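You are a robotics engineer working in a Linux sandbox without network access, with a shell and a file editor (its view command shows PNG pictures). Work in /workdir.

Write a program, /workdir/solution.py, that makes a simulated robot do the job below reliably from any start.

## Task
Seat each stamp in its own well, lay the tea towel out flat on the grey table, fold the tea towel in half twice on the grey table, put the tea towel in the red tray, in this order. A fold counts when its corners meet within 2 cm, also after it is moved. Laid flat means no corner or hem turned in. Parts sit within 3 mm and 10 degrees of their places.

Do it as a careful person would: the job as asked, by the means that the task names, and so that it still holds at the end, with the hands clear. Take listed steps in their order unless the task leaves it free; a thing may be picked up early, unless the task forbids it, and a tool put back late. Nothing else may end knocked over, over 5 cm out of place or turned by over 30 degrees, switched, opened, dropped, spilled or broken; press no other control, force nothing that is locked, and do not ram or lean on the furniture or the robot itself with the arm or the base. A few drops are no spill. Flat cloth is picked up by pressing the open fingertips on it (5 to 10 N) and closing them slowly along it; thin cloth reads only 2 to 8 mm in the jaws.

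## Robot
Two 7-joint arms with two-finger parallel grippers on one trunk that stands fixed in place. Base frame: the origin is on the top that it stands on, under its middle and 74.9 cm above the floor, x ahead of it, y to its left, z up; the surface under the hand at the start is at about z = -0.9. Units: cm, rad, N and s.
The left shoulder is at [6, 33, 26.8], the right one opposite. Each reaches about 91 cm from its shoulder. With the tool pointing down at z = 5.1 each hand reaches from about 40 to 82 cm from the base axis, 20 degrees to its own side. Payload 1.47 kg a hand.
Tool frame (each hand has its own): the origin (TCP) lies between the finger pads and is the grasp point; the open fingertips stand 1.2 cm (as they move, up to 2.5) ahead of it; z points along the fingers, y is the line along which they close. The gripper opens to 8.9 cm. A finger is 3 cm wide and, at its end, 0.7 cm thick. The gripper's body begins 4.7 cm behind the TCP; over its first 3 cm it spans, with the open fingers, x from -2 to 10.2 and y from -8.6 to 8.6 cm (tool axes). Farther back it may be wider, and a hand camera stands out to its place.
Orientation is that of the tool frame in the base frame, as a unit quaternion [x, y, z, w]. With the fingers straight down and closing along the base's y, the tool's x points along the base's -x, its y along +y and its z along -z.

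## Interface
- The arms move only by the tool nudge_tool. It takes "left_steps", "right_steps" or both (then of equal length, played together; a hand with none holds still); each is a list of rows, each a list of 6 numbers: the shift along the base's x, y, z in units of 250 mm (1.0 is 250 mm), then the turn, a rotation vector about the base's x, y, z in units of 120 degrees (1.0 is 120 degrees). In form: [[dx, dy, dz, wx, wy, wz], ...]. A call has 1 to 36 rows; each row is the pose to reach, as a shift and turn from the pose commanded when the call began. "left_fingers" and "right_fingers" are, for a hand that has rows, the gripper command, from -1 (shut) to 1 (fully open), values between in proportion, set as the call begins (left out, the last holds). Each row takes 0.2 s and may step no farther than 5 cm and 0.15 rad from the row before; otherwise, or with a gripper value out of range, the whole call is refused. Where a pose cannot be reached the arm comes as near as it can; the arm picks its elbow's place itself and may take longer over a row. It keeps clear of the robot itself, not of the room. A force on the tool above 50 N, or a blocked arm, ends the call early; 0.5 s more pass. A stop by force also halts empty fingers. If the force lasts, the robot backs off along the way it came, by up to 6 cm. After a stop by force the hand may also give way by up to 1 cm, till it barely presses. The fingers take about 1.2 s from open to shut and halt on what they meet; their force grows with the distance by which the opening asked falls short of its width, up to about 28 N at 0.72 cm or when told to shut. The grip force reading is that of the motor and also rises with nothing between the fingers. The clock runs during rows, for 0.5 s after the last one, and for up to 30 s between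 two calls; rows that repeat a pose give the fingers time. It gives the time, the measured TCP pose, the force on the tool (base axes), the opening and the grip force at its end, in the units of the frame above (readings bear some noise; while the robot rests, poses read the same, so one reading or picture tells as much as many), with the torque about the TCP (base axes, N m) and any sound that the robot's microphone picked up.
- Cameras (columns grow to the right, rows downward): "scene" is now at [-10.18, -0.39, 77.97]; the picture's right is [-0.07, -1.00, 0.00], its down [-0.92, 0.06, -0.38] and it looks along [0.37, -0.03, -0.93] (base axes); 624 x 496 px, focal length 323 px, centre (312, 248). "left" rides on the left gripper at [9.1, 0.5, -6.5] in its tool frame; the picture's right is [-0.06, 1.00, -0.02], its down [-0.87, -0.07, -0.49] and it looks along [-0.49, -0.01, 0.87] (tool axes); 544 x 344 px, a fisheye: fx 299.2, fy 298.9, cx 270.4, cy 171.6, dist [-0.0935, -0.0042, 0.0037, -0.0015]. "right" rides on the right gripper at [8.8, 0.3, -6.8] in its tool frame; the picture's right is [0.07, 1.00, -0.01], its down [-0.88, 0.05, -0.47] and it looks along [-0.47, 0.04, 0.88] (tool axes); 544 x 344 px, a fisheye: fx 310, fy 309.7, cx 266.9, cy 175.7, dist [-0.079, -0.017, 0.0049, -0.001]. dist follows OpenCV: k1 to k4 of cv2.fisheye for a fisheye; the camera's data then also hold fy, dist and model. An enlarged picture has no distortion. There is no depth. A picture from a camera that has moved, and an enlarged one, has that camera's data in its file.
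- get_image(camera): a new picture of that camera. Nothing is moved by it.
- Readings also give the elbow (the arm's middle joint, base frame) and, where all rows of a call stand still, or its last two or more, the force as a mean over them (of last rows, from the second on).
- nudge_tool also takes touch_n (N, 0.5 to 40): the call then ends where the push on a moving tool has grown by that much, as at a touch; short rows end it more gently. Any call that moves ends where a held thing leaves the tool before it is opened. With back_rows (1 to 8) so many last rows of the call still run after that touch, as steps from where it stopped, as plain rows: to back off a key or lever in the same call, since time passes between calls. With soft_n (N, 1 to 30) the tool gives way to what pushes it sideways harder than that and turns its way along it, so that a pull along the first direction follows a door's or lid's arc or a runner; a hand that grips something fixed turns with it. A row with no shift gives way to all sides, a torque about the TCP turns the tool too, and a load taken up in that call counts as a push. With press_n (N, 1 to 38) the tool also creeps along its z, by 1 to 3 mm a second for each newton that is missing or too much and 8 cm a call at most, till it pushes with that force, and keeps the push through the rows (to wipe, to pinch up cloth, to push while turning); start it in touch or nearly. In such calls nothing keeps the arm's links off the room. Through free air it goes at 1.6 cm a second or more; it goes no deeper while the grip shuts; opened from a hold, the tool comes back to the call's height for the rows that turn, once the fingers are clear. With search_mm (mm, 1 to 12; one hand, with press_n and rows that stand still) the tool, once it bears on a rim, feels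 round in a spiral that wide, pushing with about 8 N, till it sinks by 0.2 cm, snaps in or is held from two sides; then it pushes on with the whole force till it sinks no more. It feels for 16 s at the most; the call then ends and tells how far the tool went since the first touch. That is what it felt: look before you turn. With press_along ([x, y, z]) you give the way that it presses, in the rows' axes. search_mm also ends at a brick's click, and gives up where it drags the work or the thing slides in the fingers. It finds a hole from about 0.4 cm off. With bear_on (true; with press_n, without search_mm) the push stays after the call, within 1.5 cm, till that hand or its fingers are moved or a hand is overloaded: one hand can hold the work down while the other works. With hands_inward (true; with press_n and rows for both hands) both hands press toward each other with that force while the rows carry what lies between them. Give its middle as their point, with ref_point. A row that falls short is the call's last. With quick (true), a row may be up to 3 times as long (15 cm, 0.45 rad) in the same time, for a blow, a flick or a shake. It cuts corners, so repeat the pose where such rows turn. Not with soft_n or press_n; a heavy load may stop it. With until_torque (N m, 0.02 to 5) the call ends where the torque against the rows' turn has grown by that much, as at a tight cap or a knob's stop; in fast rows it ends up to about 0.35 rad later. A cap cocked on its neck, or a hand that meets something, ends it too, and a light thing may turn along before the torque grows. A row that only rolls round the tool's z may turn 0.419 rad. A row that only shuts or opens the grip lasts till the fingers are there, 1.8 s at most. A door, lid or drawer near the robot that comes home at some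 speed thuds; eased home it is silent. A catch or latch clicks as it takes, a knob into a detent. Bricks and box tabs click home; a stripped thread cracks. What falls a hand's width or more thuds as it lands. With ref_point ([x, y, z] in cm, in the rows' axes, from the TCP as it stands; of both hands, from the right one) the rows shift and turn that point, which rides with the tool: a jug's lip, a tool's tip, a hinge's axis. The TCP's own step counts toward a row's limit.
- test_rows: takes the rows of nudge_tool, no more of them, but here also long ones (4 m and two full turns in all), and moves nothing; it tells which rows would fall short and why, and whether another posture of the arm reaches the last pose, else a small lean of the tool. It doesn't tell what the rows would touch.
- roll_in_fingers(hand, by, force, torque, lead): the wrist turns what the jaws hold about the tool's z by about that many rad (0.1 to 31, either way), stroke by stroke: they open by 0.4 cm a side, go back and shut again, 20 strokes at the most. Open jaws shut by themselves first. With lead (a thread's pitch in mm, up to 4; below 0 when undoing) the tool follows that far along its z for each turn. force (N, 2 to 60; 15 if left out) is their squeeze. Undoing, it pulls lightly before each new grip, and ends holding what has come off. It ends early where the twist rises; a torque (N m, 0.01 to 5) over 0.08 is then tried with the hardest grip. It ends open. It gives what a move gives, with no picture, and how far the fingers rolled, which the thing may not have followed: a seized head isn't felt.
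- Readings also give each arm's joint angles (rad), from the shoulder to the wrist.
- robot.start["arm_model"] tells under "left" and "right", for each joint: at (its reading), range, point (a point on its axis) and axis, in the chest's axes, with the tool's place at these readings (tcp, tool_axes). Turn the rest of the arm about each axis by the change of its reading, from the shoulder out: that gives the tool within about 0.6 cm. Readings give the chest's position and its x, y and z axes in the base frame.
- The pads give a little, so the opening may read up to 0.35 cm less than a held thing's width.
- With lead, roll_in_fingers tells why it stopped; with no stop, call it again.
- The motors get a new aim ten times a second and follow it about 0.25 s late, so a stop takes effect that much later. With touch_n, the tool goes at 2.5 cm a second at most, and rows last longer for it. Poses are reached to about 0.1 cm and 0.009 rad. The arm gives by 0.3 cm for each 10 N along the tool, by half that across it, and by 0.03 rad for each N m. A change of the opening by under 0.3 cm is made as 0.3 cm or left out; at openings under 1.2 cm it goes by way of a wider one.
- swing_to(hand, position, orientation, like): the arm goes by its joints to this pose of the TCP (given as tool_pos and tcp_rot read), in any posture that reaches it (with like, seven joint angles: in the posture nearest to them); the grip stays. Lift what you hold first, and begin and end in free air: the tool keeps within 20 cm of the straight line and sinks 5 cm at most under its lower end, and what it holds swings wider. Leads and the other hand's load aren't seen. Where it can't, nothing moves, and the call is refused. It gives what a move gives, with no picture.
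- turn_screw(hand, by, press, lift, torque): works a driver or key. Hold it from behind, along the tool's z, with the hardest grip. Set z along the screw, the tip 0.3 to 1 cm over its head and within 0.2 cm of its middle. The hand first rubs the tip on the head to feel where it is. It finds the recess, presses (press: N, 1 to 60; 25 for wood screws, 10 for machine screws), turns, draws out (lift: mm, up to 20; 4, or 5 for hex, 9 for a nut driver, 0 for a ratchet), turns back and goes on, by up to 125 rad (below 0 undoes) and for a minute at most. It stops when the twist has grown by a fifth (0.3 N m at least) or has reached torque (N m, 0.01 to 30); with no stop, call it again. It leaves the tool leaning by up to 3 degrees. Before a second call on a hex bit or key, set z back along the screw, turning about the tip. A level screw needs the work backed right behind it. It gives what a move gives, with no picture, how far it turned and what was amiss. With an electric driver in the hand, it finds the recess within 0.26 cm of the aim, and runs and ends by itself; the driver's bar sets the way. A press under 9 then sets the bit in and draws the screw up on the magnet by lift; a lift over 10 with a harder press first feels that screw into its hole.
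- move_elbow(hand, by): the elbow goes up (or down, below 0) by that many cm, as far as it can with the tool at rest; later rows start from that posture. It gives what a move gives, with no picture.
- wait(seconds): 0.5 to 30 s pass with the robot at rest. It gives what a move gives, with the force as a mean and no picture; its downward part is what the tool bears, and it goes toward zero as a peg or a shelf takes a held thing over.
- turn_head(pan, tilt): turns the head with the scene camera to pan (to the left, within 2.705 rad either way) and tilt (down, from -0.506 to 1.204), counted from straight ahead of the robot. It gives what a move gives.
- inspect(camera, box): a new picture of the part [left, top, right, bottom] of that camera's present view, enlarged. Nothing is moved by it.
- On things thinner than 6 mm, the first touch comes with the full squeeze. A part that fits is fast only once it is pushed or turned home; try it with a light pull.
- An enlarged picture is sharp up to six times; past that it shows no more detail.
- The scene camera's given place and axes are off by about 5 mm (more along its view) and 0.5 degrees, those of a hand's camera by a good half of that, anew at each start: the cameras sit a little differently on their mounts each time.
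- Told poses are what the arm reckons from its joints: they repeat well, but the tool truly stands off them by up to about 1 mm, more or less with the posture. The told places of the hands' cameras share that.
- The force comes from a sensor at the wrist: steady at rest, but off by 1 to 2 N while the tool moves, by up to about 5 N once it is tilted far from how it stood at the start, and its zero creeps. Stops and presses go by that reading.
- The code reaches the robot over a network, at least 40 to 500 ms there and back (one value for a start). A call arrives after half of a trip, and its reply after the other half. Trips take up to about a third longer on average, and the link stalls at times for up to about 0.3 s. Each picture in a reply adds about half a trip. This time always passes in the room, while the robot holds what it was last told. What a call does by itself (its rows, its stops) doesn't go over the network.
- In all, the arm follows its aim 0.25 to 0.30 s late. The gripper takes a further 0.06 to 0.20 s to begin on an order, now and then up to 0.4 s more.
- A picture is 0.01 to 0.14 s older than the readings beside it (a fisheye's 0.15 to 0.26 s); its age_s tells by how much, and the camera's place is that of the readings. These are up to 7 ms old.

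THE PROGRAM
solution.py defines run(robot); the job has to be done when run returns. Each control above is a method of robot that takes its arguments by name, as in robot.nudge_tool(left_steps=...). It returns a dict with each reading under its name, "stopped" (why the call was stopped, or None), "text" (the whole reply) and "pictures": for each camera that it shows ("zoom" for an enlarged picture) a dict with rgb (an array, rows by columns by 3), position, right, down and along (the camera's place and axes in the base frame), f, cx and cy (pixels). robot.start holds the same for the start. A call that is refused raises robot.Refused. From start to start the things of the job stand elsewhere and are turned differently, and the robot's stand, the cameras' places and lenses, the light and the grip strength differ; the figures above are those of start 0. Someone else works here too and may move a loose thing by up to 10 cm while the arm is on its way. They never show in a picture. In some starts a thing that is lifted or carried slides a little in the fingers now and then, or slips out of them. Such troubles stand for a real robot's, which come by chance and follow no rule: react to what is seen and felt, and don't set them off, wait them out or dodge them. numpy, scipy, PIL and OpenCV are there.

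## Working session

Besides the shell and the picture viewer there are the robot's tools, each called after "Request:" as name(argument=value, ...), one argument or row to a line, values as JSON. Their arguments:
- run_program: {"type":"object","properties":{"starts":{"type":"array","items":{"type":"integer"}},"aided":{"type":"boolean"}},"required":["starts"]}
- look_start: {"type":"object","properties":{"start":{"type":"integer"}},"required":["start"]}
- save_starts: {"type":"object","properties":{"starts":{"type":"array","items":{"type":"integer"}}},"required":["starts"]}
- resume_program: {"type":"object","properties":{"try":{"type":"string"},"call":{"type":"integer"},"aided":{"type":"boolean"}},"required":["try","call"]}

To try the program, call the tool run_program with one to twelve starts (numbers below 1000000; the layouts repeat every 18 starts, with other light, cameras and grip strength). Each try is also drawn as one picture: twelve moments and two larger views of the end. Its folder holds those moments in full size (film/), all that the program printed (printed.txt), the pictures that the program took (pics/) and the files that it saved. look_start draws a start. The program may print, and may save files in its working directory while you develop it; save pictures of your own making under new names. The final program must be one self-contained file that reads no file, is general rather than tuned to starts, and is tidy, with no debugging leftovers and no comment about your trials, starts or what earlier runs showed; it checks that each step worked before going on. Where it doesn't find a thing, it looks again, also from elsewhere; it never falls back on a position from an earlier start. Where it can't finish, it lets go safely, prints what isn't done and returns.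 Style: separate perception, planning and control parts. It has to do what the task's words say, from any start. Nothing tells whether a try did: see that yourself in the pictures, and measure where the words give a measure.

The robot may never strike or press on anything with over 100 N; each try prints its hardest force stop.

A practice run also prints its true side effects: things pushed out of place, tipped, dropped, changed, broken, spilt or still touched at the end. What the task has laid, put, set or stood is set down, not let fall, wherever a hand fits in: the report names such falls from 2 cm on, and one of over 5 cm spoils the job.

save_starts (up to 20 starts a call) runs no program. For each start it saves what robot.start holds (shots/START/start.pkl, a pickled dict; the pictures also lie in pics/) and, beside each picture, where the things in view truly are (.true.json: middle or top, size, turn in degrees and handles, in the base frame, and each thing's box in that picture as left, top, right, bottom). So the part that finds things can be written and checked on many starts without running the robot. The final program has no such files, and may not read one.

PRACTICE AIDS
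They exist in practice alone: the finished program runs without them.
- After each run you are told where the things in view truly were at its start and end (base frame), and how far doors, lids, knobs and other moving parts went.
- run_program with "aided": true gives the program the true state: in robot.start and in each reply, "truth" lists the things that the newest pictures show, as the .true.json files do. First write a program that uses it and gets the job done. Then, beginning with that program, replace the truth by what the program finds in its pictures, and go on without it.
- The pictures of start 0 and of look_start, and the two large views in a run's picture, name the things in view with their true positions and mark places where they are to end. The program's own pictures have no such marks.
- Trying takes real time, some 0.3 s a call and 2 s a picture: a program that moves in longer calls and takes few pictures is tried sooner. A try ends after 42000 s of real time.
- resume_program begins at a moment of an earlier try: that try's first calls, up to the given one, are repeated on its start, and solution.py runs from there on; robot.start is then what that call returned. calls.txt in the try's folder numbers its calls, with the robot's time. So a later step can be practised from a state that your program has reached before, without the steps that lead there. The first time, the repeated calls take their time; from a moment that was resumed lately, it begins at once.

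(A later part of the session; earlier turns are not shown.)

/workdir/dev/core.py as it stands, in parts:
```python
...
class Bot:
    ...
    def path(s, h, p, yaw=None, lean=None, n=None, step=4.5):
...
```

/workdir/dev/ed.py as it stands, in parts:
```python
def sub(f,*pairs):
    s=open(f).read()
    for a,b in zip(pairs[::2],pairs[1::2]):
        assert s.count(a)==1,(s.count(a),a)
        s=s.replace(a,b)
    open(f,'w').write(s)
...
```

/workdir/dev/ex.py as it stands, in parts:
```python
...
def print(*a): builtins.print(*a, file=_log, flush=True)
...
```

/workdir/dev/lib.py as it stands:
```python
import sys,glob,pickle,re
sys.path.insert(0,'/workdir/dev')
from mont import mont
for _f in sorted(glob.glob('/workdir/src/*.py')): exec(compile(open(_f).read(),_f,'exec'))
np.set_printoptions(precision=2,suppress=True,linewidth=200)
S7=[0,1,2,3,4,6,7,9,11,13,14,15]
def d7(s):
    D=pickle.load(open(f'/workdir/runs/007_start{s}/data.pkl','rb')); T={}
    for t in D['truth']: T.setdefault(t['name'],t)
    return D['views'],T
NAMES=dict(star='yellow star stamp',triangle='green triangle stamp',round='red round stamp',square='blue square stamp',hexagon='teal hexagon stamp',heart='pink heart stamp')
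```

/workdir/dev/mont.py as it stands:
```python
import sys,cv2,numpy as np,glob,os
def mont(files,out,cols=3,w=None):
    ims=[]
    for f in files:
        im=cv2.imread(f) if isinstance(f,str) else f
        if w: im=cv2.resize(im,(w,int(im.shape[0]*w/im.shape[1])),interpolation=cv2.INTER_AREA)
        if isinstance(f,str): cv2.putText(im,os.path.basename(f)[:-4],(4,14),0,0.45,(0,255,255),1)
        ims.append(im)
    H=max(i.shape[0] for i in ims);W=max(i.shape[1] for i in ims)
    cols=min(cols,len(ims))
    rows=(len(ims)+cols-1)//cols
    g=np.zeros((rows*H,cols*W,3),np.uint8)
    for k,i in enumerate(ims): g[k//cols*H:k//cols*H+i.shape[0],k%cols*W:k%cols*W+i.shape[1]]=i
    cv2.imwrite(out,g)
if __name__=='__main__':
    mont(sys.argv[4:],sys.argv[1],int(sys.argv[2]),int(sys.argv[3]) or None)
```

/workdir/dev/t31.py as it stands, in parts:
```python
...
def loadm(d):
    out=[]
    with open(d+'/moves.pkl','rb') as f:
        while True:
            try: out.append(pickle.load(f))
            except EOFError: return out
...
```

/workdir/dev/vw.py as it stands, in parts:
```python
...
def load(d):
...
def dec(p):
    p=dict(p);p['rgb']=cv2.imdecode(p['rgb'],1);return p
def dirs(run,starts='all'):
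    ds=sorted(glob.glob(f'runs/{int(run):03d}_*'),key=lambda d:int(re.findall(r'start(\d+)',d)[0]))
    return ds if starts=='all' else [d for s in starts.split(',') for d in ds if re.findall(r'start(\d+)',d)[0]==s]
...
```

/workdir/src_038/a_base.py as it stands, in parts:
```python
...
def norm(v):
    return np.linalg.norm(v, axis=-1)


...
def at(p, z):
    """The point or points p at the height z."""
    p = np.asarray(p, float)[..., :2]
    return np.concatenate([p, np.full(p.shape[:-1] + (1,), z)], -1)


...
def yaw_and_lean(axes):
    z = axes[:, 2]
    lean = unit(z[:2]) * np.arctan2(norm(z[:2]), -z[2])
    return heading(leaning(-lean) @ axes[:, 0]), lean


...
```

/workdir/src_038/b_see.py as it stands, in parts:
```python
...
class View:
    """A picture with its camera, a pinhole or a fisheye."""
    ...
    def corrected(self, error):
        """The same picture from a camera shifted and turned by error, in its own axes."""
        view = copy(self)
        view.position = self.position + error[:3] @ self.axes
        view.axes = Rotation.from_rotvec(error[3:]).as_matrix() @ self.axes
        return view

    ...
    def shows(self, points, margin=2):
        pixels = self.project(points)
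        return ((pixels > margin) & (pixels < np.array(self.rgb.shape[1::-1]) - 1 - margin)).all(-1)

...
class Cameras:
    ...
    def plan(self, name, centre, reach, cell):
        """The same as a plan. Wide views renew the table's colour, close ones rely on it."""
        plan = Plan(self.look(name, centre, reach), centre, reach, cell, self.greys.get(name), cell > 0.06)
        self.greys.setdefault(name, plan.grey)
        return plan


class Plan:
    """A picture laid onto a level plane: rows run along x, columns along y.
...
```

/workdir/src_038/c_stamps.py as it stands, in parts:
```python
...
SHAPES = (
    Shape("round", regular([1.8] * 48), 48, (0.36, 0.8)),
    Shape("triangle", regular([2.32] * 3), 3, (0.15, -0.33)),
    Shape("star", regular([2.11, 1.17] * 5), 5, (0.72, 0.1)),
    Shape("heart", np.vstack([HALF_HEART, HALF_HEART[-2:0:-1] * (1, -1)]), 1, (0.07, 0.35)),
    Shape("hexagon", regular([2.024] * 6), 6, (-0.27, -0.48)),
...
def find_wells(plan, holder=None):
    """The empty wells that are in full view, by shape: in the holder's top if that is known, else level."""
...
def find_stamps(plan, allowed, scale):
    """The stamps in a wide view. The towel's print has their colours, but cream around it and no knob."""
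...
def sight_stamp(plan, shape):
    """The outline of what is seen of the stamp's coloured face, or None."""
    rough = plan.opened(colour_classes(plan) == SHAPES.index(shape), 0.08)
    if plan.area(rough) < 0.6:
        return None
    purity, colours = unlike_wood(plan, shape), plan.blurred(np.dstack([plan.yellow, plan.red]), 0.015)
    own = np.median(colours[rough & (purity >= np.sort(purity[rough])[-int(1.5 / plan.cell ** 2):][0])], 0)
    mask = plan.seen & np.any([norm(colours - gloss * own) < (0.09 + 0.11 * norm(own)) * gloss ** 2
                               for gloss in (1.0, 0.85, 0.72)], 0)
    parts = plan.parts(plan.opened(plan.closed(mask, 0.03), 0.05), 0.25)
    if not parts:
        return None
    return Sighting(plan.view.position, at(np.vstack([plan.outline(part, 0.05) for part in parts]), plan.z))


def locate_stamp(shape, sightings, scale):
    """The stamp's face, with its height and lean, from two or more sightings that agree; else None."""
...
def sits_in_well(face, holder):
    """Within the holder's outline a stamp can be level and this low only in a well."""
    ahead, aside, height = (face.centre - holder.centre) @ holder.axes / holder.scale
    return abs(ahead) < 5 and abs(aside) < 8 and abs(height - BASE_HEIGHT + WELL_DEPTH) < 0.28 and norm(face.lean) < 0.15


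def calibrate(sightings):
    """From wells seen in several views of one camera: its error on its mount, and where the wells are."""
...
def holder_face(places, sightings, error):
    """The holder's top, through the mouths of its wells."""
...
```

```bash
cd /workdir; cat > dev/t32.py <<'E'
"""slip events of stamps and where they ended"""
import sys; sys.path.insert(0,'dev')
from lib import *
import vw,t31
for run in sys.argv[1:]:
  for d in vw.dirs(run):
    M=t31.loadm(d); V=None
    for m in M:
        a=m['after']
        if 'left the tool' in str(a.get('stopped')) and m['before']['right_grip_width']>1 and m['before']['right_grip_width']<2:
            V=V or vw.load(d)
            b=[p for p in V if p['n']<m['n']][-1]['truth']; c=[p for p in V if p['n']>m['n']][:3][-1]['truth']
            print(d[5:],m['n'],'from',m['before']['right_tool_pos'],'at',a['right_tool_pos'],'yaw %.2f'%yaw_and_lean(Rotation.from_quat(a['right_tcp_rot']).as_matrix())[0],a['stopped'][8:18],[(k,c[k]['centre'],c[k]['tilt']) for k in c if k.endswith('stamp') and c[k]['centre']!=b[k]['centre']])
E
python3 dev/t32.py 31 39; sed -n 10,20p runs/039_start51/log.txt | cut -c1-150
```

```text
031_start9 160 from [51.8, -38.76, 4.73] at [47.41, -32.68, 7.37] yaw 0.68 in row 9 ( [('pink heart stamp', [55.9, -33.8, 0.7], 103)]
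039_start39 74 from [42.34, -51.01, 4.59] at [41.43, -38.0, 7.43] yaw 0.00 in row 15  [('red round stamp', [49.9, -39.4, 1.8], 114), ('blue square stamp', [41.5, -45.7, 2.3], 0)]
039_start51 144 from [48.13, -45.15, 4.32] at [42.05, -37.03, 6.98] yaw -0.25 in row 8 ( [('pink heart stamp', [45.8, -41.7, 1.7], 0)]
[122 t=196] SEAT True [-0.02  0.    0.49]
[143 t=224] PICK heart [ 48.15 -45.16   1.22] 1.56
[144 t=226]   STOP stopped in row 8 (right hand): the held thing left the tool; the commanded pose is now the measured one
[144 t=226] SETBACK stopped in row 8 (right hand): the held thing left the tool; the commanded pose is now the measured one ['_seat', '_carry', '_move
[161 t=250] PICK square [ 53.73 -25.56   0.55] 1.56
[164 t=265]   STOP stopped in row 2 (right hand): it sank and bears again, or is held from two sides; the commanded pose is now the measured one
[164 t=265] SEAT True [-0.   -0.    0.23]
[185 t=294] PICK heart [ 45.64 -41.65   1.17] 1.56
[187 t=300] SEAT True [-0.02  0.01  0.46]
[199 t=315] STAMPS DONE
[205 t=323] TRAY [43.87 27.55] [28.35 24.9 ] 0.0 None
```

```bash
cd /workdir; cat > dev/t33.py <<'E'
"""star in the holder: chroma and outline"""
import sys; sys.path.insert(0,'dev')
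from lib import *
import vw
ims=[]
for item in sys.argv[1].split(','):
    r,s,n=item.split(':'); d=vw.dirs(r,s)[0]; V=vw.load(d)
    st=pickle.load(open(d+'/state.pkl','rb')); err=st[3]['right']; grey=st[4]['right']
    p=[p for p in V if p['n']<=int(n)][-1]
    shape=[x for x in SHAPES if x.name==(sys.argv[2] if len(sys.argv)>2 else 'star')][0]
    v=View(vw.dec(p)).corrected(err); t=p['truth'][NAMES[shape.name]]
    c=at(t['centre'],t['foot_top_z'][0]+1.25*t['size'][2]/3.8)
    pl=Plan(v,c,3.5,0.03,grey,False)
    im=np.uint8(pl.rgb[...,::-1]).copy(); im2=im.copy(); sg=sight_stamp(pl,shape)
    if sg:
        for q in (sg.points[:,:2]-pl.low)/pl.cell: im2[int(round(q[0])),int(round(q[1]))]=(255,0,255)
    g=lambda a,lo,hi: cv2.applyColorMap(np.uint8(np.clip((a-lo)/(hi-lo),0,1)*255),cv2.COLORMAP_TURBO)
    ims+=[np.hstack([im2,g(pl.yellow,0.2,1.0),g(pl.red,0.0,0.4)])]
mont(ims,'out/m.png',2)
E
python3 dev/t33.py 39:44:108,39:44:111,39:44:114,39:44:117,39:44:218,39:44:221,39:50:90,39:50:93,39:50:96,39:50:99,39:47:160,39:46:170
```

```text
(no output)
```

View /workdir/out/m.png

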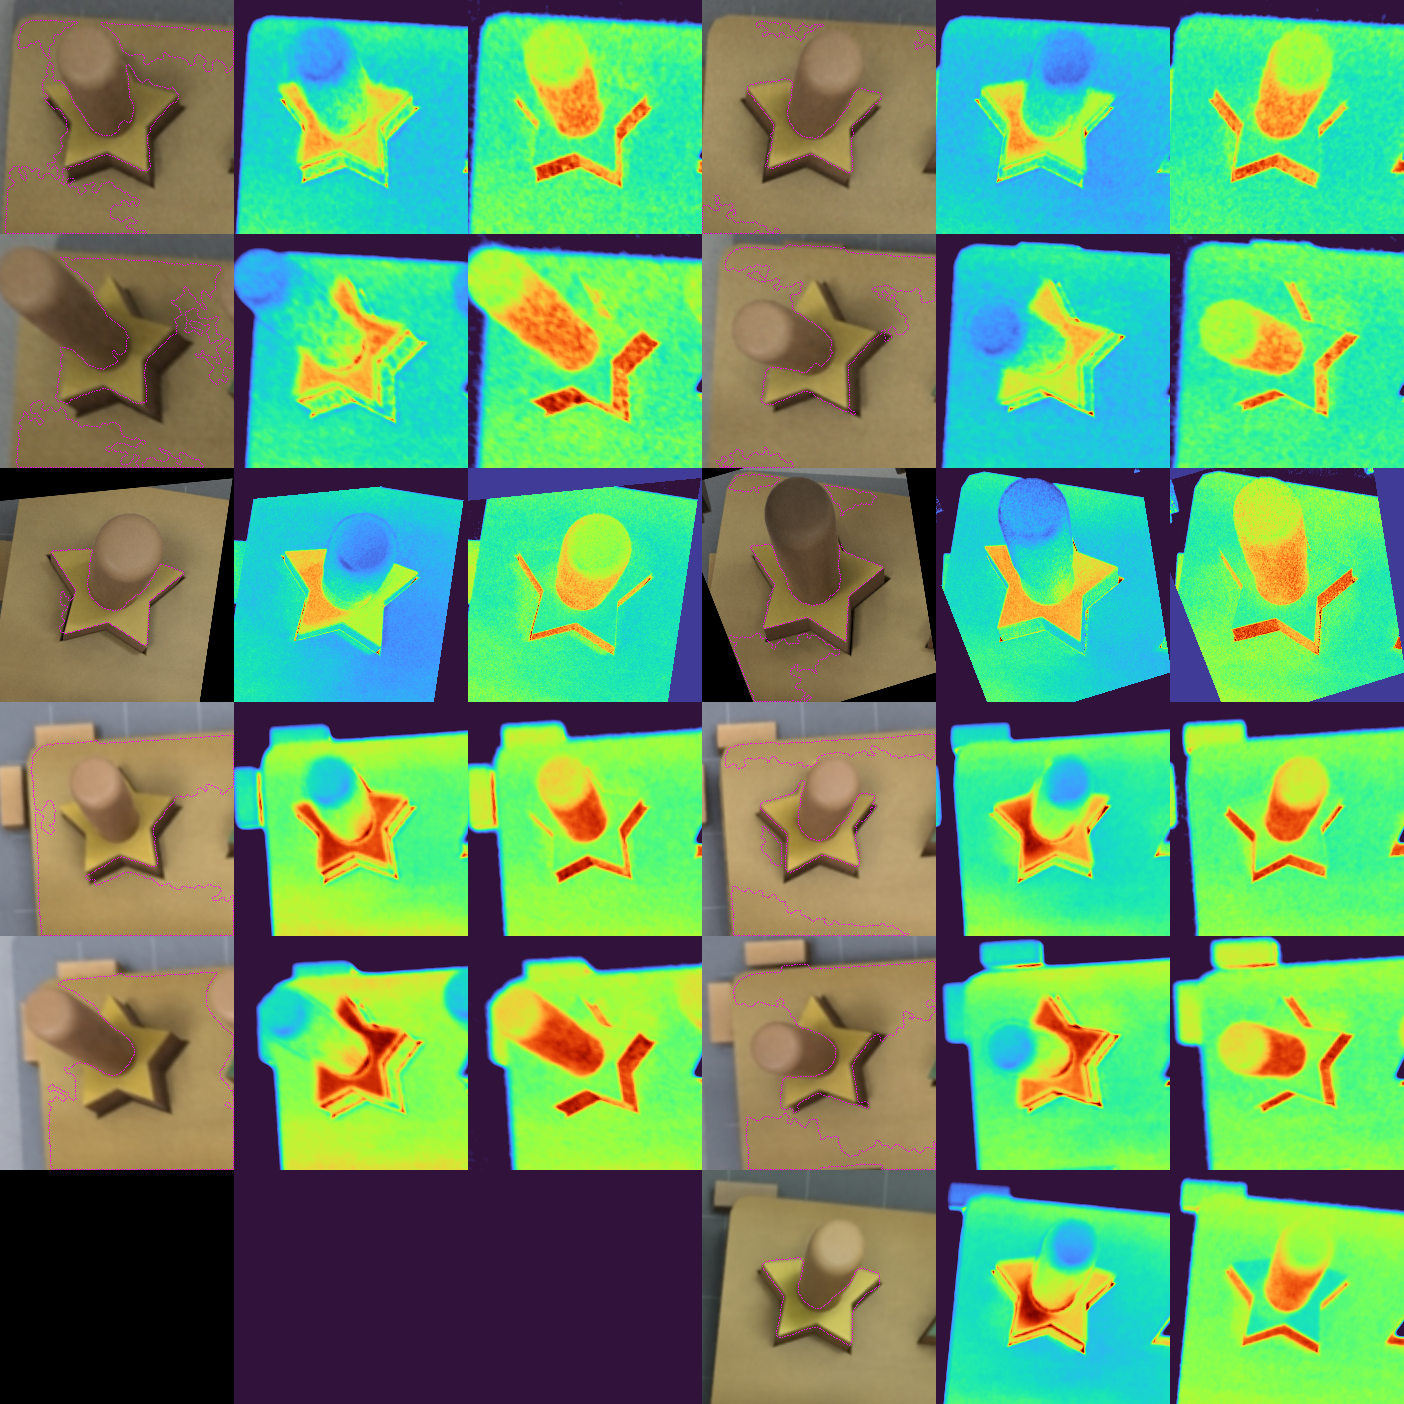

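```bash
cd /workdir; cp -r src src_039; cat dev/ed.py; python3 - <<'E'
import sys; sys.path.insert(0,'dev')
from ed import *
sub('src/c_stamps.py','''    own = np.median(colours[rough & (purity >= np.sort(purity[rough])[-int(1.5 / plan.cell ** 2):][0])], 0)
    mask = plan.seen & np.any([norm(colours - gloss * own) < (0.09 + 0.11 * norm(own)) * gloss ** 2
                               for gloss in (1.0, 0.85, 0.72)], 0)
''','''    purest = rough & (purity >= np.sort(purity[rough])[-int(1.5 / plan.cell ** 2):][0])
    own = np.median(colours[purest], 0)
    mask = plan.seen & (purity > 0.4 * np.median(purity[purest]) + 0.6 * np.percentile(purity[plan.seen], 65))
    mask &= np.any([norm(colours - gloss * own) < (0.09 + 0.11 * norm(own)) * gloss ** 2 for gloss in (1.0, 0.85, 0.72)], 0)
''')
E
cat > dev/t34.py <<'E'
"""regression: seated stamps in holder views, stamps in wide views"""
import sys; sys.path.insert(0,'dev')
from lib import *
import vw,itertools
only=sys.argv[2].split(',') if len(sys.argv)>2 else list(NAMES)
for run in sys.argv[1].split(','):
  for d in vw.dirs(run):
    V=[p for p in vw.load(d) if p['cam']=='right' and p['n']<330]
    try: st=pickle.load(open(d+'/state.pkl','rb')); err=st[3]['right']; grey=st[4]['right']
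    except Exception: err=None
    wide=[p for p in V if '_wide_views' in p['stack']]
    if err is None:
        p=wide[0]; grey=Plan(View(vw.dec(p)),np.array(p['truth']['grey project board']['centre']),np.array([19,23]),0.1).grey
    h=V[3]['truth']['wooden stamp holder']; S=[]
    for p in [p for p in V if p['tag']=='_measure_holder' and '_wide_views' not in p['stack'] and '_measure_holder' in p['stack']][:6] or [p for p in V if '_measure_holder' in p['stack'] and '_wide_views' not in p['stack']][-6:]:
        pl=Plan(View(vw.dec(p)),at(h['centre'],1.6),10.5,0.04,grey,False); S.append((pl.view,find_wells(pl)))
    err,places,mis=calibrate(S); holder=holder_face(places,S,err)
    def true_face(p,shape):
        t=p['truth'][NAMES[shape.name]]; return at(t['centre'],t['foot_top_z'][0]+1.25*t['size'][2]/3.8)
    out=[]
    for k,G in itertools.groupby(V,lambda p:'_inspect_holder' in p['stack']):
        G=list(G)
        if not k or len(G)<2: continue
        h=G[0]['truth']['wooden stamp holder']; H=holder._replace(centre=at(h['centre'],holder.centre[2]),yaw=np.radians(h['yaw']-90))
        for shape in SHAPES:
            c=true_face(G[0],shape)
            if shape.name not in only or norm(c[:2]-places[shape][:2])>1.5: continue
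            sg=[];res='X'
            for i,p in enumerate(G):
                sg+=filter(None,[sight_stamp(Plan(View(vw.dec(p)).corrected(err),at(c,holder.centre[2]+0.53),3.5,0.03,grey,False),shape)])
                f=locate_stamp(shape,sg,holder.scale)
                if f and sits_in_well(f,H): res=f"{i+1}:{((f.centre-H.centre)@H.up/H.scale-0.53):.2f}/{f.support:.1f}"; break
                if f: res=f"X{len(G)}({((f.centre-H.centre)@H.up/H.scale-0.53):.2f},{norm(f.lean):.2f})"
            out.append(shape.name[:2]+res)
    miss=[]
    for p in wide[:12:2]:
        v=View(vw.dec(p)).corrected(err); b=p['truth']['grey project board']['centre']
        pl=Plan(v,at(b,1.6)+(3,0,0),np.array([19,23]),0.1,grey)
        F=find_stamps(pl,pl.xy[...,0]<62,holder.scale)
        for shape in SHAPES:
            c=true_face(p,shape)
            if shape in F and norm(F[shape].centre[:2]-c[:2])>1.5: miss.append(f"{p['n']}:{shape.name}!{F[shape].centre[:2].round()}")
            elif shape not in F and v.shows(c,25) and abs(c[0]-b[0]-3)<17: miss.append(f"{p['n']}:{shape.name}")
    print(d[5:],' '.join(out),'| wide',miss,flush=True)
E
time python3 dev/t34.py 39,31 star
```

```text
def sub(f,*pairs):
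    s=open(f).read()
    for a,b in zip(pairs[::2],pairs[1::2]):
        assert s.count(a)==1,(s.count(a),a)
        s=s.replace(a,b)
    open(f,'w').write(s)
def between(f,a,b,new):
    s=open(f).read(); assert s.count(a)==1,(s.count(a),a)
    i=s.index(a); j=s.index(b,i+1) if b else len(s)
    open(f,'w').write(s[:i]+new+s[j:])
039_start36 st2:-0.04/0.5 st2:-0.10/0.6 st2:-0.11/0.6 st2:-0.05/0.6 st2:-0.03/0.5 | wide ['17:heart', '59:heart', '105:heart', '151:heart']
039_start37 st2:-0.09/0.6 st2:-0.02/0.6 st2:-0.04/0.6 st2:0.02/0.5 st2:-0.01/0.6 | wide []
039_start39 st2:-0.01/0.5 st2:-0.02/0.5 st2:0.03/0.5 st2:-0.02/0.5 | wide ['82:round', '88:round', '88:triangle![ 28. -39.]']
039_start41 st2:0.05/0.5 st2:0.14/0.5 st2:0.06/0.5 st2:0.10/0.5 st2:0.15/0.5 | wide []
039_start43 st2:-0.09/0.5 st2:-0.10/0.5 st2:-0.16/0.5 st2:-0.14/0.5 st2:-0.15/0.5 | wide ['17:heart', '59:heart', '108:heart', '155:heart']
039_start44 st2:-0.10/0.4 st2:-0.11/0.5 st2:-0.13/0.4 st2:-0.10/0.5 st2:-0.17/0.5 st2:-0.05/0.5 | wide ['58:triangle![ 29. -41.]', '231:triangle![ 29. -41.]', '231:star']
039_start45 st2:-0.10/0.6 st2:-0.10/0.6 st2:-0.05/0.6 st2:-0.01/0.6 st2:-0.09/0.6 | wide ['17:heart', '59:heart', '109:heart']
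039_start46 st2:-0.01/0.5 st2:-0.06/0.5 st2:-0.06/0.5 st2:-0.01/0.5 | wide ['106:star']
039_start47 st2:-0.03/0.5 st2:0.05/0.5 st2:0.03/0.5 st2:0.10/0.5 | wide ['17:star', '41:star', '64:star', '96:star']
039_start48 st2:0.02/0.6 st2:0.05/0.6 st2:-0.03/0.6 st2:0.07/0.6 st2:-0.04/0.5 | wide []
039_start50 st2:-0.13/0.4 st2:-0.13/0.4 st2:-0.05/0.4 st2:-0.02/0.4 st2:-0.11/0.5 st2:-0.25/0.5 st2:-0.07/0.5 | wide ['17:star']
039_start51 st2:-0.06/0.6 st2:-0.05/0.5 st2:-0.02/0.5 st2:-0.00/0.6 | wide ['17:heart', '58:heart', '105:heart', '149:heart']
031_start0 st2:0.05/0.5 st2:-0.08/0.5 st2:-0.15/0.5 st2:-0.13/0.5 st2:-0.06/0.5 st2:-0.15/0.5 | wide []
031_start1 st2:-0.01/0.6 st2:-0.03/0.6 st2:0.04/0.5 st2:-0.01/0.5 st2:-0.10/0.5 | wide ['17:heart', '58:heart', '104:heart', '141:heart']
031_start2 st2:0.00/0.5 st2:-0.19/0.5 st2:-0.03/0.5 st2:-0.01/0.5 | wide []
031_start3 st2:-0.00/0.5 st2:-0.02/0.5 st2:-0.03/0.5 st2:-0.06/0.5 st2:-0.02/0.5 st2:-0.03/0.5 | wide []
031_start4 st2:-0.08/0.5 st2:-0.12/0.6 st2:-0.08/0.6 st2:-0.12/0.5 st2:-0.10/0.6 st2:-0.17/0.5 st2:-0.18/0.5 | wide ['17:heart', '52:heart', '96:heart', '143:heart']
031_start5 st2:-0.01/0.5 st2:-0.05/0.5 st2:-0.11/0.6 st2:-0.13/0.5 | wide []
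031_start6 st2:0.03/0.5 st2:-0.04/0.5 st2:-0.03/0.5 st2:-0.01/0.5 | wide ['17:heart', '58:heart', '104:heart', '151:heart']
031_start7 st2:-0.08/0.6 st2:-0.02/0.6 st2:-0.10/0.6 st2:0.02/0.6 | wide ['17:heart', '59:heart', '106:heart', '153:heart']
031_start8 st2:-0.04/0.4 st2:-0.07/0.4 st2:0.05/0.4 st2:0.02/0.4 | wide []
031_start9 st2:0.03/0.5 st2:0.04/0.5 st2:0.04/0.5 st2:0.03/0.5 st2:0.05/0.4 | wide ['17:heart', '53:heart', '97:heart', '144:heart', '169:heart', '175:heart']
031_start11 st2:0.07/0.6 st2:0.04/0.6 st2:0.02/0.6 st2:0.02/0.6 st2:0.00/0.6 | wide []
031_start13 st2:0.06/0.6 st2:0.12/0.5 st2:-0.02/0.6 st2:-0.00/0.6 st2:-0.00/0.6 | wide []
real	2m0.951s
user	2m0.003s
sys	0m1.445s
```

```bash
cd /workdir; cat src/d_towel.py; cat src/g_plan.py
```

```text
# ======================================================================================
# Perception: the towel
# ======================================================================================

TOWEL_LENGTH, TOWEL_WIDTH = 43.0, 31.0


def towel_mask(plan, allowed):
    """The cream cloth with its coloured print, told from the grey by tint and brightness."""
    tray = tray_mask(plan)
    allowed = allowed & plan.seen & ~plan.grown(tray, 0.45)
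    cream = plan.opened(allowed & (plan.yellow > 0.04) & (plan.yellow < 0.25) & (np.abs(plan.red) < 0.1), 0.4)
    if not cream.any():
        return cream
    tint = np.hypot(np.where(plan.yellow > 0, plan.yellow, 0.4 * plan.yellow), 0.6 * plan.red)
    bright = np.log(plan.rgb.mean(-1) + 4)
    white = washed_out(plan, allowed & (tint < 0.045), bright, np.percentile(bright[cream], 85))
    bare = plan.closed(allowed & (tint < 0.025) & ~white, plan.cell) & ~plan.grown(cream, 2.5)

    def spread(image):
        small = cv2.resize(image.astype(np.float32), None, fx=plan.cell, fy=plan.cell, interpolation=cv2.INTER_AREA)
        return cv2.GaussianBlur(small, (0, 0), 5)

    usual = bright[bare].mean() if bare.any() else bright.max()
    ground = cv2.resize((spread(bright * bare) + 1e-4 * usual) / (spread(bare) + 1e-4), bright.shape[::-1])
    score = tint / 0.045 + np.clip((bright - ground - 0.04) / 0.12, -0.3, 0.75) + 0.5 * white
    red_glow, fingers = plan.grown(tray, 6), bright < ground - 1.0
    mask = plan.closed(plan.opened(allowed & ~fingers & (score > 1 + 0.45 * red_glow), plan.cell), 0.25)
    return ndi.binary_fill_holes(largest(mask & plan.grown(plan.opened(mask, 0.45), 0.4), cream))


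def washed_out(plan, pale, bright, brightest_cream):
    """The even patches where strong light has bleached the cloth's tint; the largest patch is the table."""
    even = pale & (ndi.gaussian_gradient_magnitude(bright, 0.15 / plan.cell) < 0.1 * plan.cell)
    labels = ndi.label(even)[0].ravel()
    dim = np.bincount(labels, bright.ravel() < max(brightest_cream, np.log(215))) / np.bincount(labels)
    return plan.grown(even & ~largest(even) & (dim < 0.1)[labels].reshape(even.shape), 0.3) | (plan.light > 250)


class Corner(namedtuple("Corner", "tip short long score")):
    """A point of the towel's outline, the ways along its two hems, and how true a corner it is."""

    @property
    def true(self):
        return self.score > 0.75

    @property
    def outward(self):
        return -unit(self.short + self.long)

    @property
    def hand(self):
        """The hand on whose side it lies once its long hem is the one nearest to the robot."""
        return "left" if cross(self.short, self.long) < 0 else "right"

    def suited_to(self, hand):
        """The same tip, with its hems taken so that it lies on that hand's side."""
        return self if self.hand == hand else Corner(self.tip, self.long, self.short, 0.0)


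def stripe_score(plan, tip, short, long):
    """Likeness (up to 1) to the two red stripes that run beside a short hem."""
    depth, along = np.arange(0.4, 4.9, 0.1), np.arange(0.4, 2.5, 0.3)[:, None]
    red = np.clip(plan.sample(plan.red, tip + short * along[..., None] + long * depth[:, None]), 0, 0.6)
    red, best = red - red.mean(), 0.0
    for first in np.arange(1.35, 3.0, 0.1):
        for scale in (0.85, 1.0):
            for slope in (-0.2, -0.1, 0.0, 0.1, 0.2):
                x = (depth - first - slope * (along - 0.8)) / scale
                model = np.exp(-(x / 0.27) ** 2) + np.exp(-((x - 1.17) / 0.27) ** 2)
                best = max(best, (model * red).mean() / model.std() / (red.std() + 0.01))
    return best


def find_corners(plan, outline):
    ahead, behind = np.roll(outline, -30, 0) - outline, np.roll(outline, 30, 0) - outline
    angle = np.arctan2(cross(ahead, behind), (ahead * behind).sum(1)) % (2 * np.pi)
    angle = ndi.uniform_filter1d(angle, 11, mode="wrap")
    corners = []
    for i in np.flatnonzero((angle == ndi.minimum_filter1d(angle, 41, mode="wrap")) & (angle < 2.35)):
        tip, hems = outline[i], []
        for way in (1, -1):
            points = outline[(i + way * np.arange(11, 42)) % len(outline)]
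            middle = points.mean(0)
            along = np.linalg.svd(points - middle)[2][0]
            hems.append((middle, along * np.sign(along @ (middle - tip))))
        sharp = meeting(*hems, tip)
        tip = sharp if norm(sharp - tip) < 2 else tip
        either = [Corner(tip, a, b, stripe_score(plan, tip, a, b)) for (_, a), (_, b) in (hems, hems[::-1])]
        corners.append(max(either, key=lambda c: c.score))
    return corners


def seen_again(corner, plan, outline):
    """The corner as a closer picture shows it, or None if the towel is no longer there."""
    near = [seen for seen in find_corners(plan, outline)
            if norm(seen.tip - corner.tip) < 3.5 and seen.outward @ corner.outward > 0.6]
    if near:
        seen = max(near, key=lambda seen: seen.score - 0.1 * norm(seen.tip - corner.tip))
        return seen.suited_to(corner.hand)._replace(score=corner.score)
    nearest = outline[norm(outline - corner.tip).argmin()]
    return corner._replace(tip=nearest) if norm(nearest - corner.tip) < 2.5 else None


class Sheet(namedtuple("Sheet", "corners gaps dent")):
    """The towel lying flat or folded.

    corners are where its straightened edges meet: far left, near left, near right, far right.
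    gaps tell how far the cloth stays short of each, dent how far an edge stays behind its line.
    """

    def point(self, ahead, left):
        """The point at those fractions (-1 to 1) of the way from the middle to the edges."""
        weights = [(1 + ahead * a) * (1 + left * b) / 4 for a, b in ((1, 1), (-1, 1), (-1, -1), (1, -1))]
        return weights @ self.corners

    @property
    def sides(self):
        """The lengths of the left, near, right and far edge."""
        return norm(self.corners - np.roll(self.corners, -1, 0))

    @property
    def yaw(self):
        """The heading at right angles to the far edge."""
        return heading(self.corners[0] - self.corners[3]) - np.pi / 2

    def rolled(self, quarters):
        """The same sheet, with another edge counted as the far one."""
        return Sheet(np.roll(self.corners, quarters, 0), np.roll(self.gaps, quarters), self.dent)

    def inside(self, corner, by=2.2):
        """The point so far inside both edges at that corner."""
        here = self.corners[corner]
        return here + (by + 0.5 * self.gaps[corner]) * unit(self.corners[[corner - 1, corner - 3]] - here).sum(0)

    @property
    def lacking(self):
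        """By how much each edge is shorter than that of the flat towel."""
        return np.tile((TOWEL_WIDTH, TOWEL_LENGTH), 2) - self.sides

    @property
    def size(self):
        return self.sides.reshape(2, 2).mean(0)

    @property
    def skew(self):
        """By how much the diagonal from the far left corner is the longer one."""
        return norm(self.corners[0] - self.corners[2]) - norm(self.corners[1] - self.corners[3])


def fit_sheet(outline):
    corners = Box.around(outline).corners()
    for _ in range(2):
        marks = [norm(outline - corner).argmin() for corner in corners]
        lines, dent = [], 0.0
        for first, last in zip(marks, np.roll(marks, -1)):
            points = outline[(first + np.int32(np.linspace(0.1, 0.9, 100) * ((last - first) % len(outline)))) % len(outline)]
            along, middle = cv2.fitLine(points.astype(np.float32), cv2.DIST_HUBER, 0.3, 0.01, 0.001).reshape(2, 2)
            lines.append((middle, along))
            dent = max(dent, cross(along * np.sign(along @ (points[-1] - points[0])), points - middle).max())
        corners = np.array([meeting(lines[i - 1], lines[i], corners[i]) for i in range(4)])
    return Sheet(corners, norm(outline - corners[:, None]).min(1), dent)


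def corner_near(outline, expected, normals):
    """The corner between the edges that face those two ways, or None if there is none near expected."""
    places = (outline - expected) @ normals.T
    corner = max(places[norm(places) < 4.5], key=np.sum, default=np.zeros(2)).copy()
    for axis in (0, 1, 0, 1):
        edge = (np.abs(places[:, 1 - axis] - corner[1 - axis] + 1.5) < 0.8) & (np.abs(places[:, axis] - corner[axis]) < 2.2)
        if edge.sum() < 4:
            return None
        corner[axis] = np.percentile(places[edge, axis], 60)
    return expected + corner @ normals if norm(corner) < 4 else None


def meeting(one, other, otherwise):
    """Where two lines, each a point and a direction, cross if they do so clearly."""
    (p, u), (q, v) = one, other
    return p + u * cross(q - p, v) / cross(u, v) if abs(cross(u, v)) > 0.3 else otherwise


def loose_end(outline, tip):
    """A point of the outline where the towel can be taken, be it a corner or not."""
    inward = unit(outline[norm(outline - tip) < 6].mean(0) - tip)
    return Corner(tip, turned(inward, 0.7), turned(inward, -0.7), 0.0)


def first_corner(outline, corners, tried):
    """A free corner within easy reach and away from the place that was tried last, or else the heap's nearest end."""
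    def worth(corner):
        return min(corner.score, 0.88) + 0.003 * norm(corner.tip - tried) - norm(reach_lean(corner.hand, at(corner.tip, 0)))

    return max((corner for corner in corners if corner.true), key=worth,
               default=loose_end(outline, outline[outline[:, 0].argmin()]))


def far_end(outline, corners, toward, hand, held):
    """The corner diagonally across from the one in the hand, or else the end that lies farthest in that direction."""
    tips = [corner.tip for corner in corners if corner.true and corner.hand == hand
            and norm(corner.tip - held) > 25 and unit(corner.tip - held) @ corner.outward > 0.6]
    return loose_end(outline, max(tips or outline, key=lambda tip: (min(norm(tip - held), 22), tip @ toward)))


def partner(corners, hand, held):
    """The tip of the fanned-out towel that shares its long hem with the corner in the hand, or None."""
    fitting = [corner for corner in (corner.suited_to(OTHER[hand]) for corner in corners)
               if 20 < norm(held - corner.tip) < TOWEL_LENGTH and unit(held - corner.tip) @ corner.long > 0.6]
    best = max(fitting, key=lambda corner: (corner.true, -corner.tip[0]), default=None)
    return best and best._replace(score=1.0)


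def corner_grip(corner):
    """Where to pinch and with what yaw: at a true corner the fingers close along the long hem."""
    if not corner.true:
        return corner.tip - 3.3 * corner.outward, heading(-corner.outward)
    inward = turned(corner.long, SIDE[corner.hand] * np.pi / 2)
    return corner.tip + 3.1 * corner.long + 1.7 * inward, heading(inward)


def hem_strokes(sheet):
    """For each hem that is not straight yet: the corners for the left and the right hand, and how far to pull."""
    hems = ((1, 0), (1, 2), (3, 2), (0, 3))
    return [(*hems[i], 0.5 + sheet.lacking[i] / 2) for i in np.argsort(sheet.lacking) if sheet.lacking[i] > 1.0]


def squaring_strokes(sheet):
    """The pull along the shorter diagonal, if the towel lies askew."""
    diagonal = (1, 3) if sheet.skew > 0 else (0, 2)
    return [(*diagonal, 0.4 + 0.32 * abs(sheet.skew))] if abs(sheet.skew) > 0.9 else []


def lies_flat(sheet):
    """Its edges are straight and in proportion, and the cloth fills all four corners."""
    scale = sheet.size[1] / TOWEL_LENGTH
    misfit = np.abs(sheet.sides - scale * np.tile((TOWEL_WIDTH, TOWEL_LENGTH), 2)).max()
    return 0.93 < scale < 1.1 and misfit < 1.8 and sheet.gaps.max() < 1.3 and sheet.dent < 1.5


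class Scoop(namedtuple("Scoop", "lean lip splay")):
    """How the fingers take a hem at the table's edge.

    The hand leans outward, so that its far finger reaches under the hem, and lip cm of cloth come to
    stand between the pads. Hands that are close together stand back to back and splay apart.
    """

    @property
    def opening(self):
        return (self.lip + 2.5) / np.cos(self.lean)

    def axes(self, hand, ahead, lean):
        """The fingers close along the heading ahead; leant, the far one reaches lower."""
        inward = ahead - SIDE[hand] * np.pi / 2
        return leaning(-lean * direction(ahead)) @ tool_axes(inward + np.pi * (self.splay > 0), self.splay * direction(inward))

    def pose(self, hand, tips, ahead, lean=0.0, opening=0.0):
        axes = self.axes(hand, ahead, lean)
        return exact_pose(hand, tips - tip_ahead(opening) * axes[:, 2], axes)

    def within_reach(self, tips, ahead):
        """The same scoop, leaning no more than the arms' length allows at those points."""
        for lean in np.linspace(self.lean, 0.3, 25):
            if all(arm_stretch(hand, tips[hand], self.axes(hand, ahead, lean)[:, 2]) < LONGEST_STRETCH for hand in tips):
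                break
        return self._replace(lean=lean)

    def astride(self, hand, hem, ahead):
        """The pose with the near fingertip on the cloth behind that point of the hem."""
        half = self.opening / 2
        to_middle = at((half * np.cos(self.lean) - self.lip) * direction(ahead), -half * np.sin(self.lean))
        return self.pose(hand, hem + to_middle, ahead, self.lean, self.opening)

    def folding_arc(self, hand, start, goal, ahead):
        """The way of the held hem over the fold; lower than a half circle, so that it never tugs."""
        poses = []
        for angle in np.linspace(0, np.pi, 13)[1:]:
            tips = start + (goal - start) * (1 - np.cos(angle)) / 2 + 0.36 * norm(goal - start) * np.sin(angle) * UP
            poses.append(self.pose(hand, tips, ahead, self.lean * max(0.0, 1 - angle)))
        return poses

    def way(self, hand, origin, ahead, stops, opening=0.0):
        """Poses for stops that each tell how far ahead of origin, how far above it, and the lean."""
        return [self.pose(hand, origin + at(forward * direction(ahead), up), ahead, lean, opening) for forward, up, lean in stops]


class Stage(namedtuple("Stage", "size slack height presses scoop")):
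    """How the towel lies at the table's edge when flat, folded once or folded twice.

    size is its depth and breadth, slack by how much a poor fold may enlarge them, and height that of
    its top layer. presses tell where the hands slide it, in fractions of the half extents.
    """

    def facing(self, sheet, ahead=0.6):
        """The sheet with the edge that is to be taken as its far one, or None if it is out of shape."""
        def fits(one):
            excess = one.sides - np.tile(self.size, 2)
            return (excess > -2.5).all() and (excess < np.tile(self.slack, 2)).all() and one.gaps.max() < 2.6

        return max(filter(fits, map(sheet.rolled, range(4))), key=lambda one: np.cos(one.yaw - ahead), default=None)


FLAT = Stage((TOWEL_WIDTH, TOWEL_LENGTH), (3, 3), 0.3, {"left": (0.85, 0.76), "right": (0.85, -0.76)}, Scoop(0.45, 2.2, 0.0))
HALVED = Stage((TOWEL_LENGTH, TOWEL_WIDTH / 2), (2.6, 1.5), 0.6, {"left": (0.78, 0), "right": (-0.78, 0)}, Scoop(0.48, 2.4, 0.12))
QUARTERED = Stage((TOWEL_LENGTH / 2, TOWEL_WIDTH / 2), (1.9, 2.4), 1.1, {"left": (0.1, 0)}, Scoop(0.52, 3.7, 0.12))

PEELING = ((-1, 5, 0.35), (-4, 11, 0.3), (-9, 16, 0.25), (-14, 20, 0.2), (-16, 25, 0.2))
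LAYING = ((-18, 25, 0.3), (-18, 21, 0.3), (-16, 18, 0.3), (-10, 14, 0.3), (-5, 9, 0.3), (-1.5, 4, 0.25), (0, 1.6, 0.25))
BRUSHING = ((1.6, 2.7, -0.2), (5.8, 2.8, -0.2), (5.8, 7.0, -0.2))
```

```bash
cd /workdir; sed -n 1,290p src/i_towel.py
```

```text
# ======================================================================================
# The job: the tray and the towel
# ======================================================================================

PINCH_OPENING = 4.5
FINGER_WIDTH = 3.0
EDGE_GAP = 1.4        # between the table's edge and a hem that is to be scooped up


class Tray:
    """Slides the tray out of the towel's way and home again, with the left hand."""

    HAND = "left"

    def __init__(self, bench):
        self.bench, self.arms = bench, bench.arms
        self.home = None
        self.load = None      # the outline of what was last seen in it

    def find(self):
        """Its outline, as the hand's camera sees it."""
        self.bench.park()
        rough = find_tray(self.bench.cameras.plan("scene", self.bench.over((42, 30), 0), np.array([27, 34]), 0.2))
        for target in ([rough.centre] if rough else []) + [(42, 36), (42, 20)]:
            target = self.bench.over(target, 0)
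            self.arms.move({self.HAND: viewpoint(self.HAND, target, 46, 0.36)}, opening=FULL_OPENING)
            plan = self.bench.cameras.plan(self.HAND, target, np.array([24, 30]), 0.15)
            box = find_tray(plan)
            if box:
                box = box.lengthwise(0.0)
                self.load = load_of(box, Plan(plan.view, self.bench.over(box.centre, 1.5), 20, 0.1, plan.grey, False))
                return box
        raise Setback("the tray was not found")

    def make_room(self, up_to):
        """Slide it to the left along the table's far edge, so that its right wall stands at that y."""
        table, box = self.bench.table, self.find()
        self.home = self.home or box
        y = min(up_to, table.point(0.5, 1)[1] - 4 - box.size[1]) + box.size[1] / 2
        return self._slide(box, np.array([table.edge(1).x_at(y) - 2 - box.size[0] / 2, y]), table.yaw)

    def present(self):
        """Slide it to where both hands reach into it."""
        return self._slide(self.find(), np.array([41.0, 24.0]), self.bench.table.yaw)

    def put_back(self):
        if self.home:
            self._slide(self.find(), self.home.centre, self.home.yaw)

    def _slide(self, box, centre, yaw):
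        """Take the tray by the middle of its right wall and slide it. Gives where it then stands."""
        arms, hand, over, grip = self.arms, self.HAND, self.bench.over, (0, -0.98)
        for _ in range(4):
            way = [box._replace(centre=box.centre + share * (centre - box.centre), yaw=box.yaw + share * (yaw - box.yaw))
                   for share in (0.25, 0.5, 0.75, 1.0)]
            if norm(way[-1].corners() - box.corners()).max() < 2:
                return box
            with suppress(Setback):
                arms.move({hand: [Pose(over(box.point(*grip), z), box.yaw) for z in (12, 6.2)]}, opening=2.8)
                if not arms.shift([hand], -2.1 * UP, step=0.5, touch_n=5):
                    arms.stay([hand], 0)
                    arms.move({hand: [Pose(over(stop.point(*grip), 4.1), stop.yaw) for stop in way]}, step=2)
            arms.stay([hand], 2.5)
            arms.shift([hand], 10 * UP)
            box = self.find()
        raise Setback("the tray does not slide")


class Towel:
    """Ways to see and to handle the towel, in a lane between the board and the tray."""

    def __init__(self, bench, tray):
        self.bench, self.arms, self.cameras, self.over, self.tray = bench, bench.arms, bench.cameras, bench.over, tray
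        self.lane = max(bench.board.corners()[:, 1].max() + TOWEL_LENGTH / 2 + 3.5, 0.0)
        self.edge = bench.table.edge(1).x_at(self.lane)
        self.released = np.array([self.edge, self.lane])      # where the fingers last let go of it

    def spot(self, back, left=0.0):
        """The point so far back from the table's far edge, and to the left of the lane's middle."""
        table = self.bench.table
        return (table.edge(1).x_at(self.lane), self.lane) + turned((-back, left + 20 * table.yaw), table.yaw)

    def clear_lane(self):
        return self.tray.make_room(self.lane + TOWEL_LENGTH / 2 + 6.5)

    def outline(self, plan, flat=False):
        on_table = self.bench.table.depth(plan.xy) > (0.2 if flat else 1.0)
        mask = towel_mask(plan, on_table & (self.bench.board.depth(plan.xy) < 0))
        if plan.area(mask) < 8:
            raise Setback("the towel is not in sight")
        return plan.outline(plan.closed(mask, 1.0) if flat else mask)

    def look(self, camera="scene"):
        plan = self.cameras.plan(camera, self.over((37, self.lane + 2), 0), np.array([29, 33]), 0.125)
        outline = self.outline(plan)
        return outline, find_corners(plan, outline)

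    def measure(self):
        """See the flat or folded towel and the table's edge from above, with the camera that was calibrated."""
        self.bench.park()
        above = viewpoint("right", self.over(self.spot(21), 0), 52, 0.36, 0.0, (0.36, 0))
        self.arms.move({"right": above}, opening=FULL_OPENING)
        plan = self.cameras.plan("right", self.over(self.spot(21), 0.3), np.array([27, 28]), 0.1)
        self.bench.table = with_edge_of(self.bench.table, find_table(plan))
        return fit_sheet(self.outline(plan, flat=True))

    def pair(self, middle, height, span, across=np.pi / 2, yaws=(0.0, 0.0), lean=(0.0, 0.0)):
        """Poses for both hands; across is the heading from the right to the left one, and yaws count from it."""
        return {hand: Pose(self.over(middle + SIDE[hand] * span / 2 * direction(across), height), across + yaw, lean)
                for hand, yaw in zip(HANDS, yaws)}

    def through(self, *pairs, **options):
        return self.arms.move({hand: [pair[hand] for pair in pairs] for hand in HANDS}, **options)

    def holds(self, hand):
        return hand in self.arms.gripping and self.arms.opening(hand) > 0.04

    def check(self, hands=HANDS):
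        if not all(self.holds(hand) for hand in hands):
            raise Setback("the towel is not in the fingers")

    def carry(self, *pairs, step=3.0):
        self.through(*pairs, step=step)
        self.check()

    def press_on(self, hands, force):
        for _ in range(6):
            self.arms.stay(hands, rows=4, press_n=force)
            if all(self.arms.force(hand)[2] > 0.4 * force for hand in hands):
                return
        raise Setback("the fingers do not reach the towel")

    def pinch(self, hands):
        """Press the open fingertips on the cloth, close them along it and lift. Tells whether it is held."""
        self.arms.stay(hands, rows=3, press_n=10)
        self.arms.stay(hands, 1.25, press_n=10)
        self.arms.stay(hands, 0.5)
        return self.shut_and_lift(hands)

    def shut_and_lift(self, hands):
        arms = self.arms
        with suppress(Setback):
            arms.shift(hands, 0.3 * UP, opening=0)
            arms.stay(hands, 0, rows=2)
            arms.shift(hands, 1.5 * UP, step=1)
        return all(self.holds(hand) for hand in hands)

    def unpinch(self, hands):
        """Open the fingers while they press, which draws the pinched ridge flat again."""
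        self.released = np.mean([self.arms.position(hand)[:2] for hand in hands], 0)
        self.arms.stay(hands, rows=2, press_n=5)
        self.arms.stay(hands, 3.0, press_n=5)
        self.arms.stay(hands, 6.0, rows=2, press_n=5)

    def sweep(self, hands, outward):
        """One finger pins the cloth while the other, as they open, strokes it in that direction."""
        self.press_on(hands, 4)
        for opening in (2.85, 4.45, 6.05):
            self.arms.shift(hands, 0.8 * outward, step=0.4, opening=opening, press_n=4)
        self.arms.shift(hands, 7 * UP, step=2)

    def set_down(self, hand):
        """Lay what the hand holds down in the lane."""
        place = np.clip(self.arms.position(hand)[:2], (22, self.lane - 17), (self.edge - 13, self.lane + 18))
        with suppress(Setback):
            self.arms.go(hand, self.over(place, 4.0), step=3)
            self.unpinch([hand])
        self.arms.stay([hand], 6.0)
        self.arms.shift([hand], 10 * UP, step=3)

    def let_go(self):
        """Put down whatever is held and park the hands."""
        for hand in sorted(HANDS, key=self.holds):
            with suppress(Setback):
                if self.holds(hand):
                    self.set_down(hand)
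                else:
                    self.arms.stay([hand], max(3.0, self.arms.opening(hand)))
                    self.arms.shift([hand], max(0.0, 14 - self.arms.position(hand)[2]) * UP)
                self.bench.park([hand])


class Spreading(Towel):
    """Lays the towel out flat: by the two corners of a long hem it is drawn over the table's edge."""

    def run(self, earlier_tries):
        self.clear_lane()
        self.bench.park()
        self._take_long_hem(earlier_tries)
        self._lay_down()
        return self._smooth()

    def _abreast(self, x, height, span, yaws=(0.0, 0.0), lean=0.0, aside=0.0):
        """The hands on either side of the lane, in line with the table's edge."""
        return self.pair(self.spot(self.edge - x, aside), height, span, np.pi / 2 + self.bench.table.yaw,
                         np.subtract(yaws, np.pi / 2), (lean, 0.0))

    def _take_long_hem(self, earlier_tries):
        """Get hold of one corner, and fan the towel out so that its neighbour on a long hem comes free."""
        first = first_corner(*self.look(), self.released)
        hand, other, side = first.hand, OTHER[first.hand], SIDE[first.hand]
        if side * (first.tip[1] - self.lane) < -14:
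            self.bench.park([other], 48)
        self._take(hand, first)
        tail = self._hang_out(hand) if earlier_tries or not first.true else self._turn_heap(hand)
        outline, corners = self.look()
        if not first.true and any(corner.true for corner in corners):
            raise Setback("a corner has only now come free")
        end = far_end(outline, corners, tail, hand, self.arms.position(hand)[:2])
        twist = np.pi if end.outward[0] > -0.3 else 0.0
        self._take(other, end, twist)
        self._fan_out(hand, np.array([-0.63, np.pi / 2 - twist])[::side] * side)
        second = partner(self.look()[1], hand, self.arms.position(hand)[:2])
        if second is None:
            raise Setback("no long hem was found")
        self._take(other, second)

    def _take(self, hand, corner, twist=0.0):
        """Look at the corner from close by and pinch it."""
        def pose(height):
            place, yaw = corner_grip(corner)
            return Pose(self.over(place, height), yaw + twist)

        for _ in range(3):
            self.arms.move({hand: pose(13)}, opening=PINCH_OPENING)
            plan = self.cameras.plan(hand, self.over(corner.tip, 0.1), 10, 0.08)
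            corner = seen_again(corner, plan, self.outline(plan))
            if corner is None:
                raise Setback("the corner has moved")
            self.arms.move({hand: pose(3.1)}, step=3)
            if self.pinch([hand]):
                return
        raise Setback("the towel cannot be pinched")

    def _turn_heap(self, hand):
        """Drag the held corner round to the hand's own side. Gives the direction in which the far end lies."""
        side = SIDE[hand]
        self.arms.move({hand: [Pose(self.over((21, self.lane + 10 * side), 7), 0.4 * side),
                               Pose(self.over((31, self.lane + 23 * side), 9), -0.1 * side)]}, step=3)
        self.check([hand])
        return 1.0, -0.5 * side

    def _hang_out(self, hand):
        """Let the towel hang and trail it along the lane. Gives the direction in which the far end lies."""
        side = SIDE[hand]
        self.arms.move({hand: [Pose(self.over(self.arms.position(hand), 12)), Pose(self.over((30, self.lane), 38)),
                               Pose(self.over((18, self.lane - 4 * side), 55), -1.7 * side)]}, step=4)
        self.arms.stay([hand], rows=3)
        self.check([hand])
        self.arms.go(hand, self.over((58, self.lane + 14 * side), 22), -1.7 * side, step=3)
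        self.check([hand])
        return -1.0, -0.4 * side

    def _fan_out(self, hand, yaws):
        """Stretch the towel between the hands and drag it broadside on; then only that hand holds on."""
        def hold(x, height, lean=0.0):
            return self._abreast(x, height, span, yaws, lean, 2 + 3 * SIDE[hand])

        span, other = self._stretch(36, 32, yaws, 47, -0.2) - 1.5, OTHER[hand]
        self.carry(hold(22, 36, -0.4), step=2)
        self.arms.stay(HANDS, rows=3)
        self.carry(hold(34, 23, -0.3), hold(self.edge - 5, 9), step=2.5)
        self.arms.go(other, self.over(self.arms.position(other), 4.5))
        self.arms.stay([other], 6.0)
        self.arms.shift([other], 10 * UP, step=3)
        self.bench.park([other])

    def _stretch(self, x, height, yaws, most, lean=0.0):
        """Raise both hands, swing them round to the sides of the lane and draw the towel taut. Gives their span."""
        self.arms.move({hand: Pose(self.over(self.arms.position(hand), 16)) for hand in HANDS}, step=3.5)
        span = max(self.arms.span(), 24)
        self.carry(self._abreast(x, height, span, yaws, lean), step=3.5)
        self.through(self._abreast(x, height, max(most, span), yaws, lean), step=0.3, touch_n=2.5)
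        self.check()
        return self.arms.span()

    def _lay_down(self):
        def hold(x, height, lean=0.0):
            return self._abreast(x, height, span, lean=lean)

        span = self._stretch(48, 37, (0.0, 0.0), TOWEL_LENGTH + 1) - 0.7
        if not TOWEL_LENGTH - 12 < span < TOWEL_LENGTH - 0.5:
            raise Setback("this is not a long hem")
        end = self.edge - TOWEL_WIDTH - 2
        self.carry(hold(self.edge + 3, 36, 0.3), hold(self.edge + 3, 19, 0.3), step=2)
        self.carry(hold(self.edge - 12, 10), hold(end - 1.5, 6), hold(end + 0.5, 3.2), step=2.2)
        self.unpinch(HANDS)
        self.arms.shift(HANDS, np.array([-1.5, 0, 0]), step=0.5, press_n=4)
        self.arms.shift(HANDS, 6 * UP, step=3)
```

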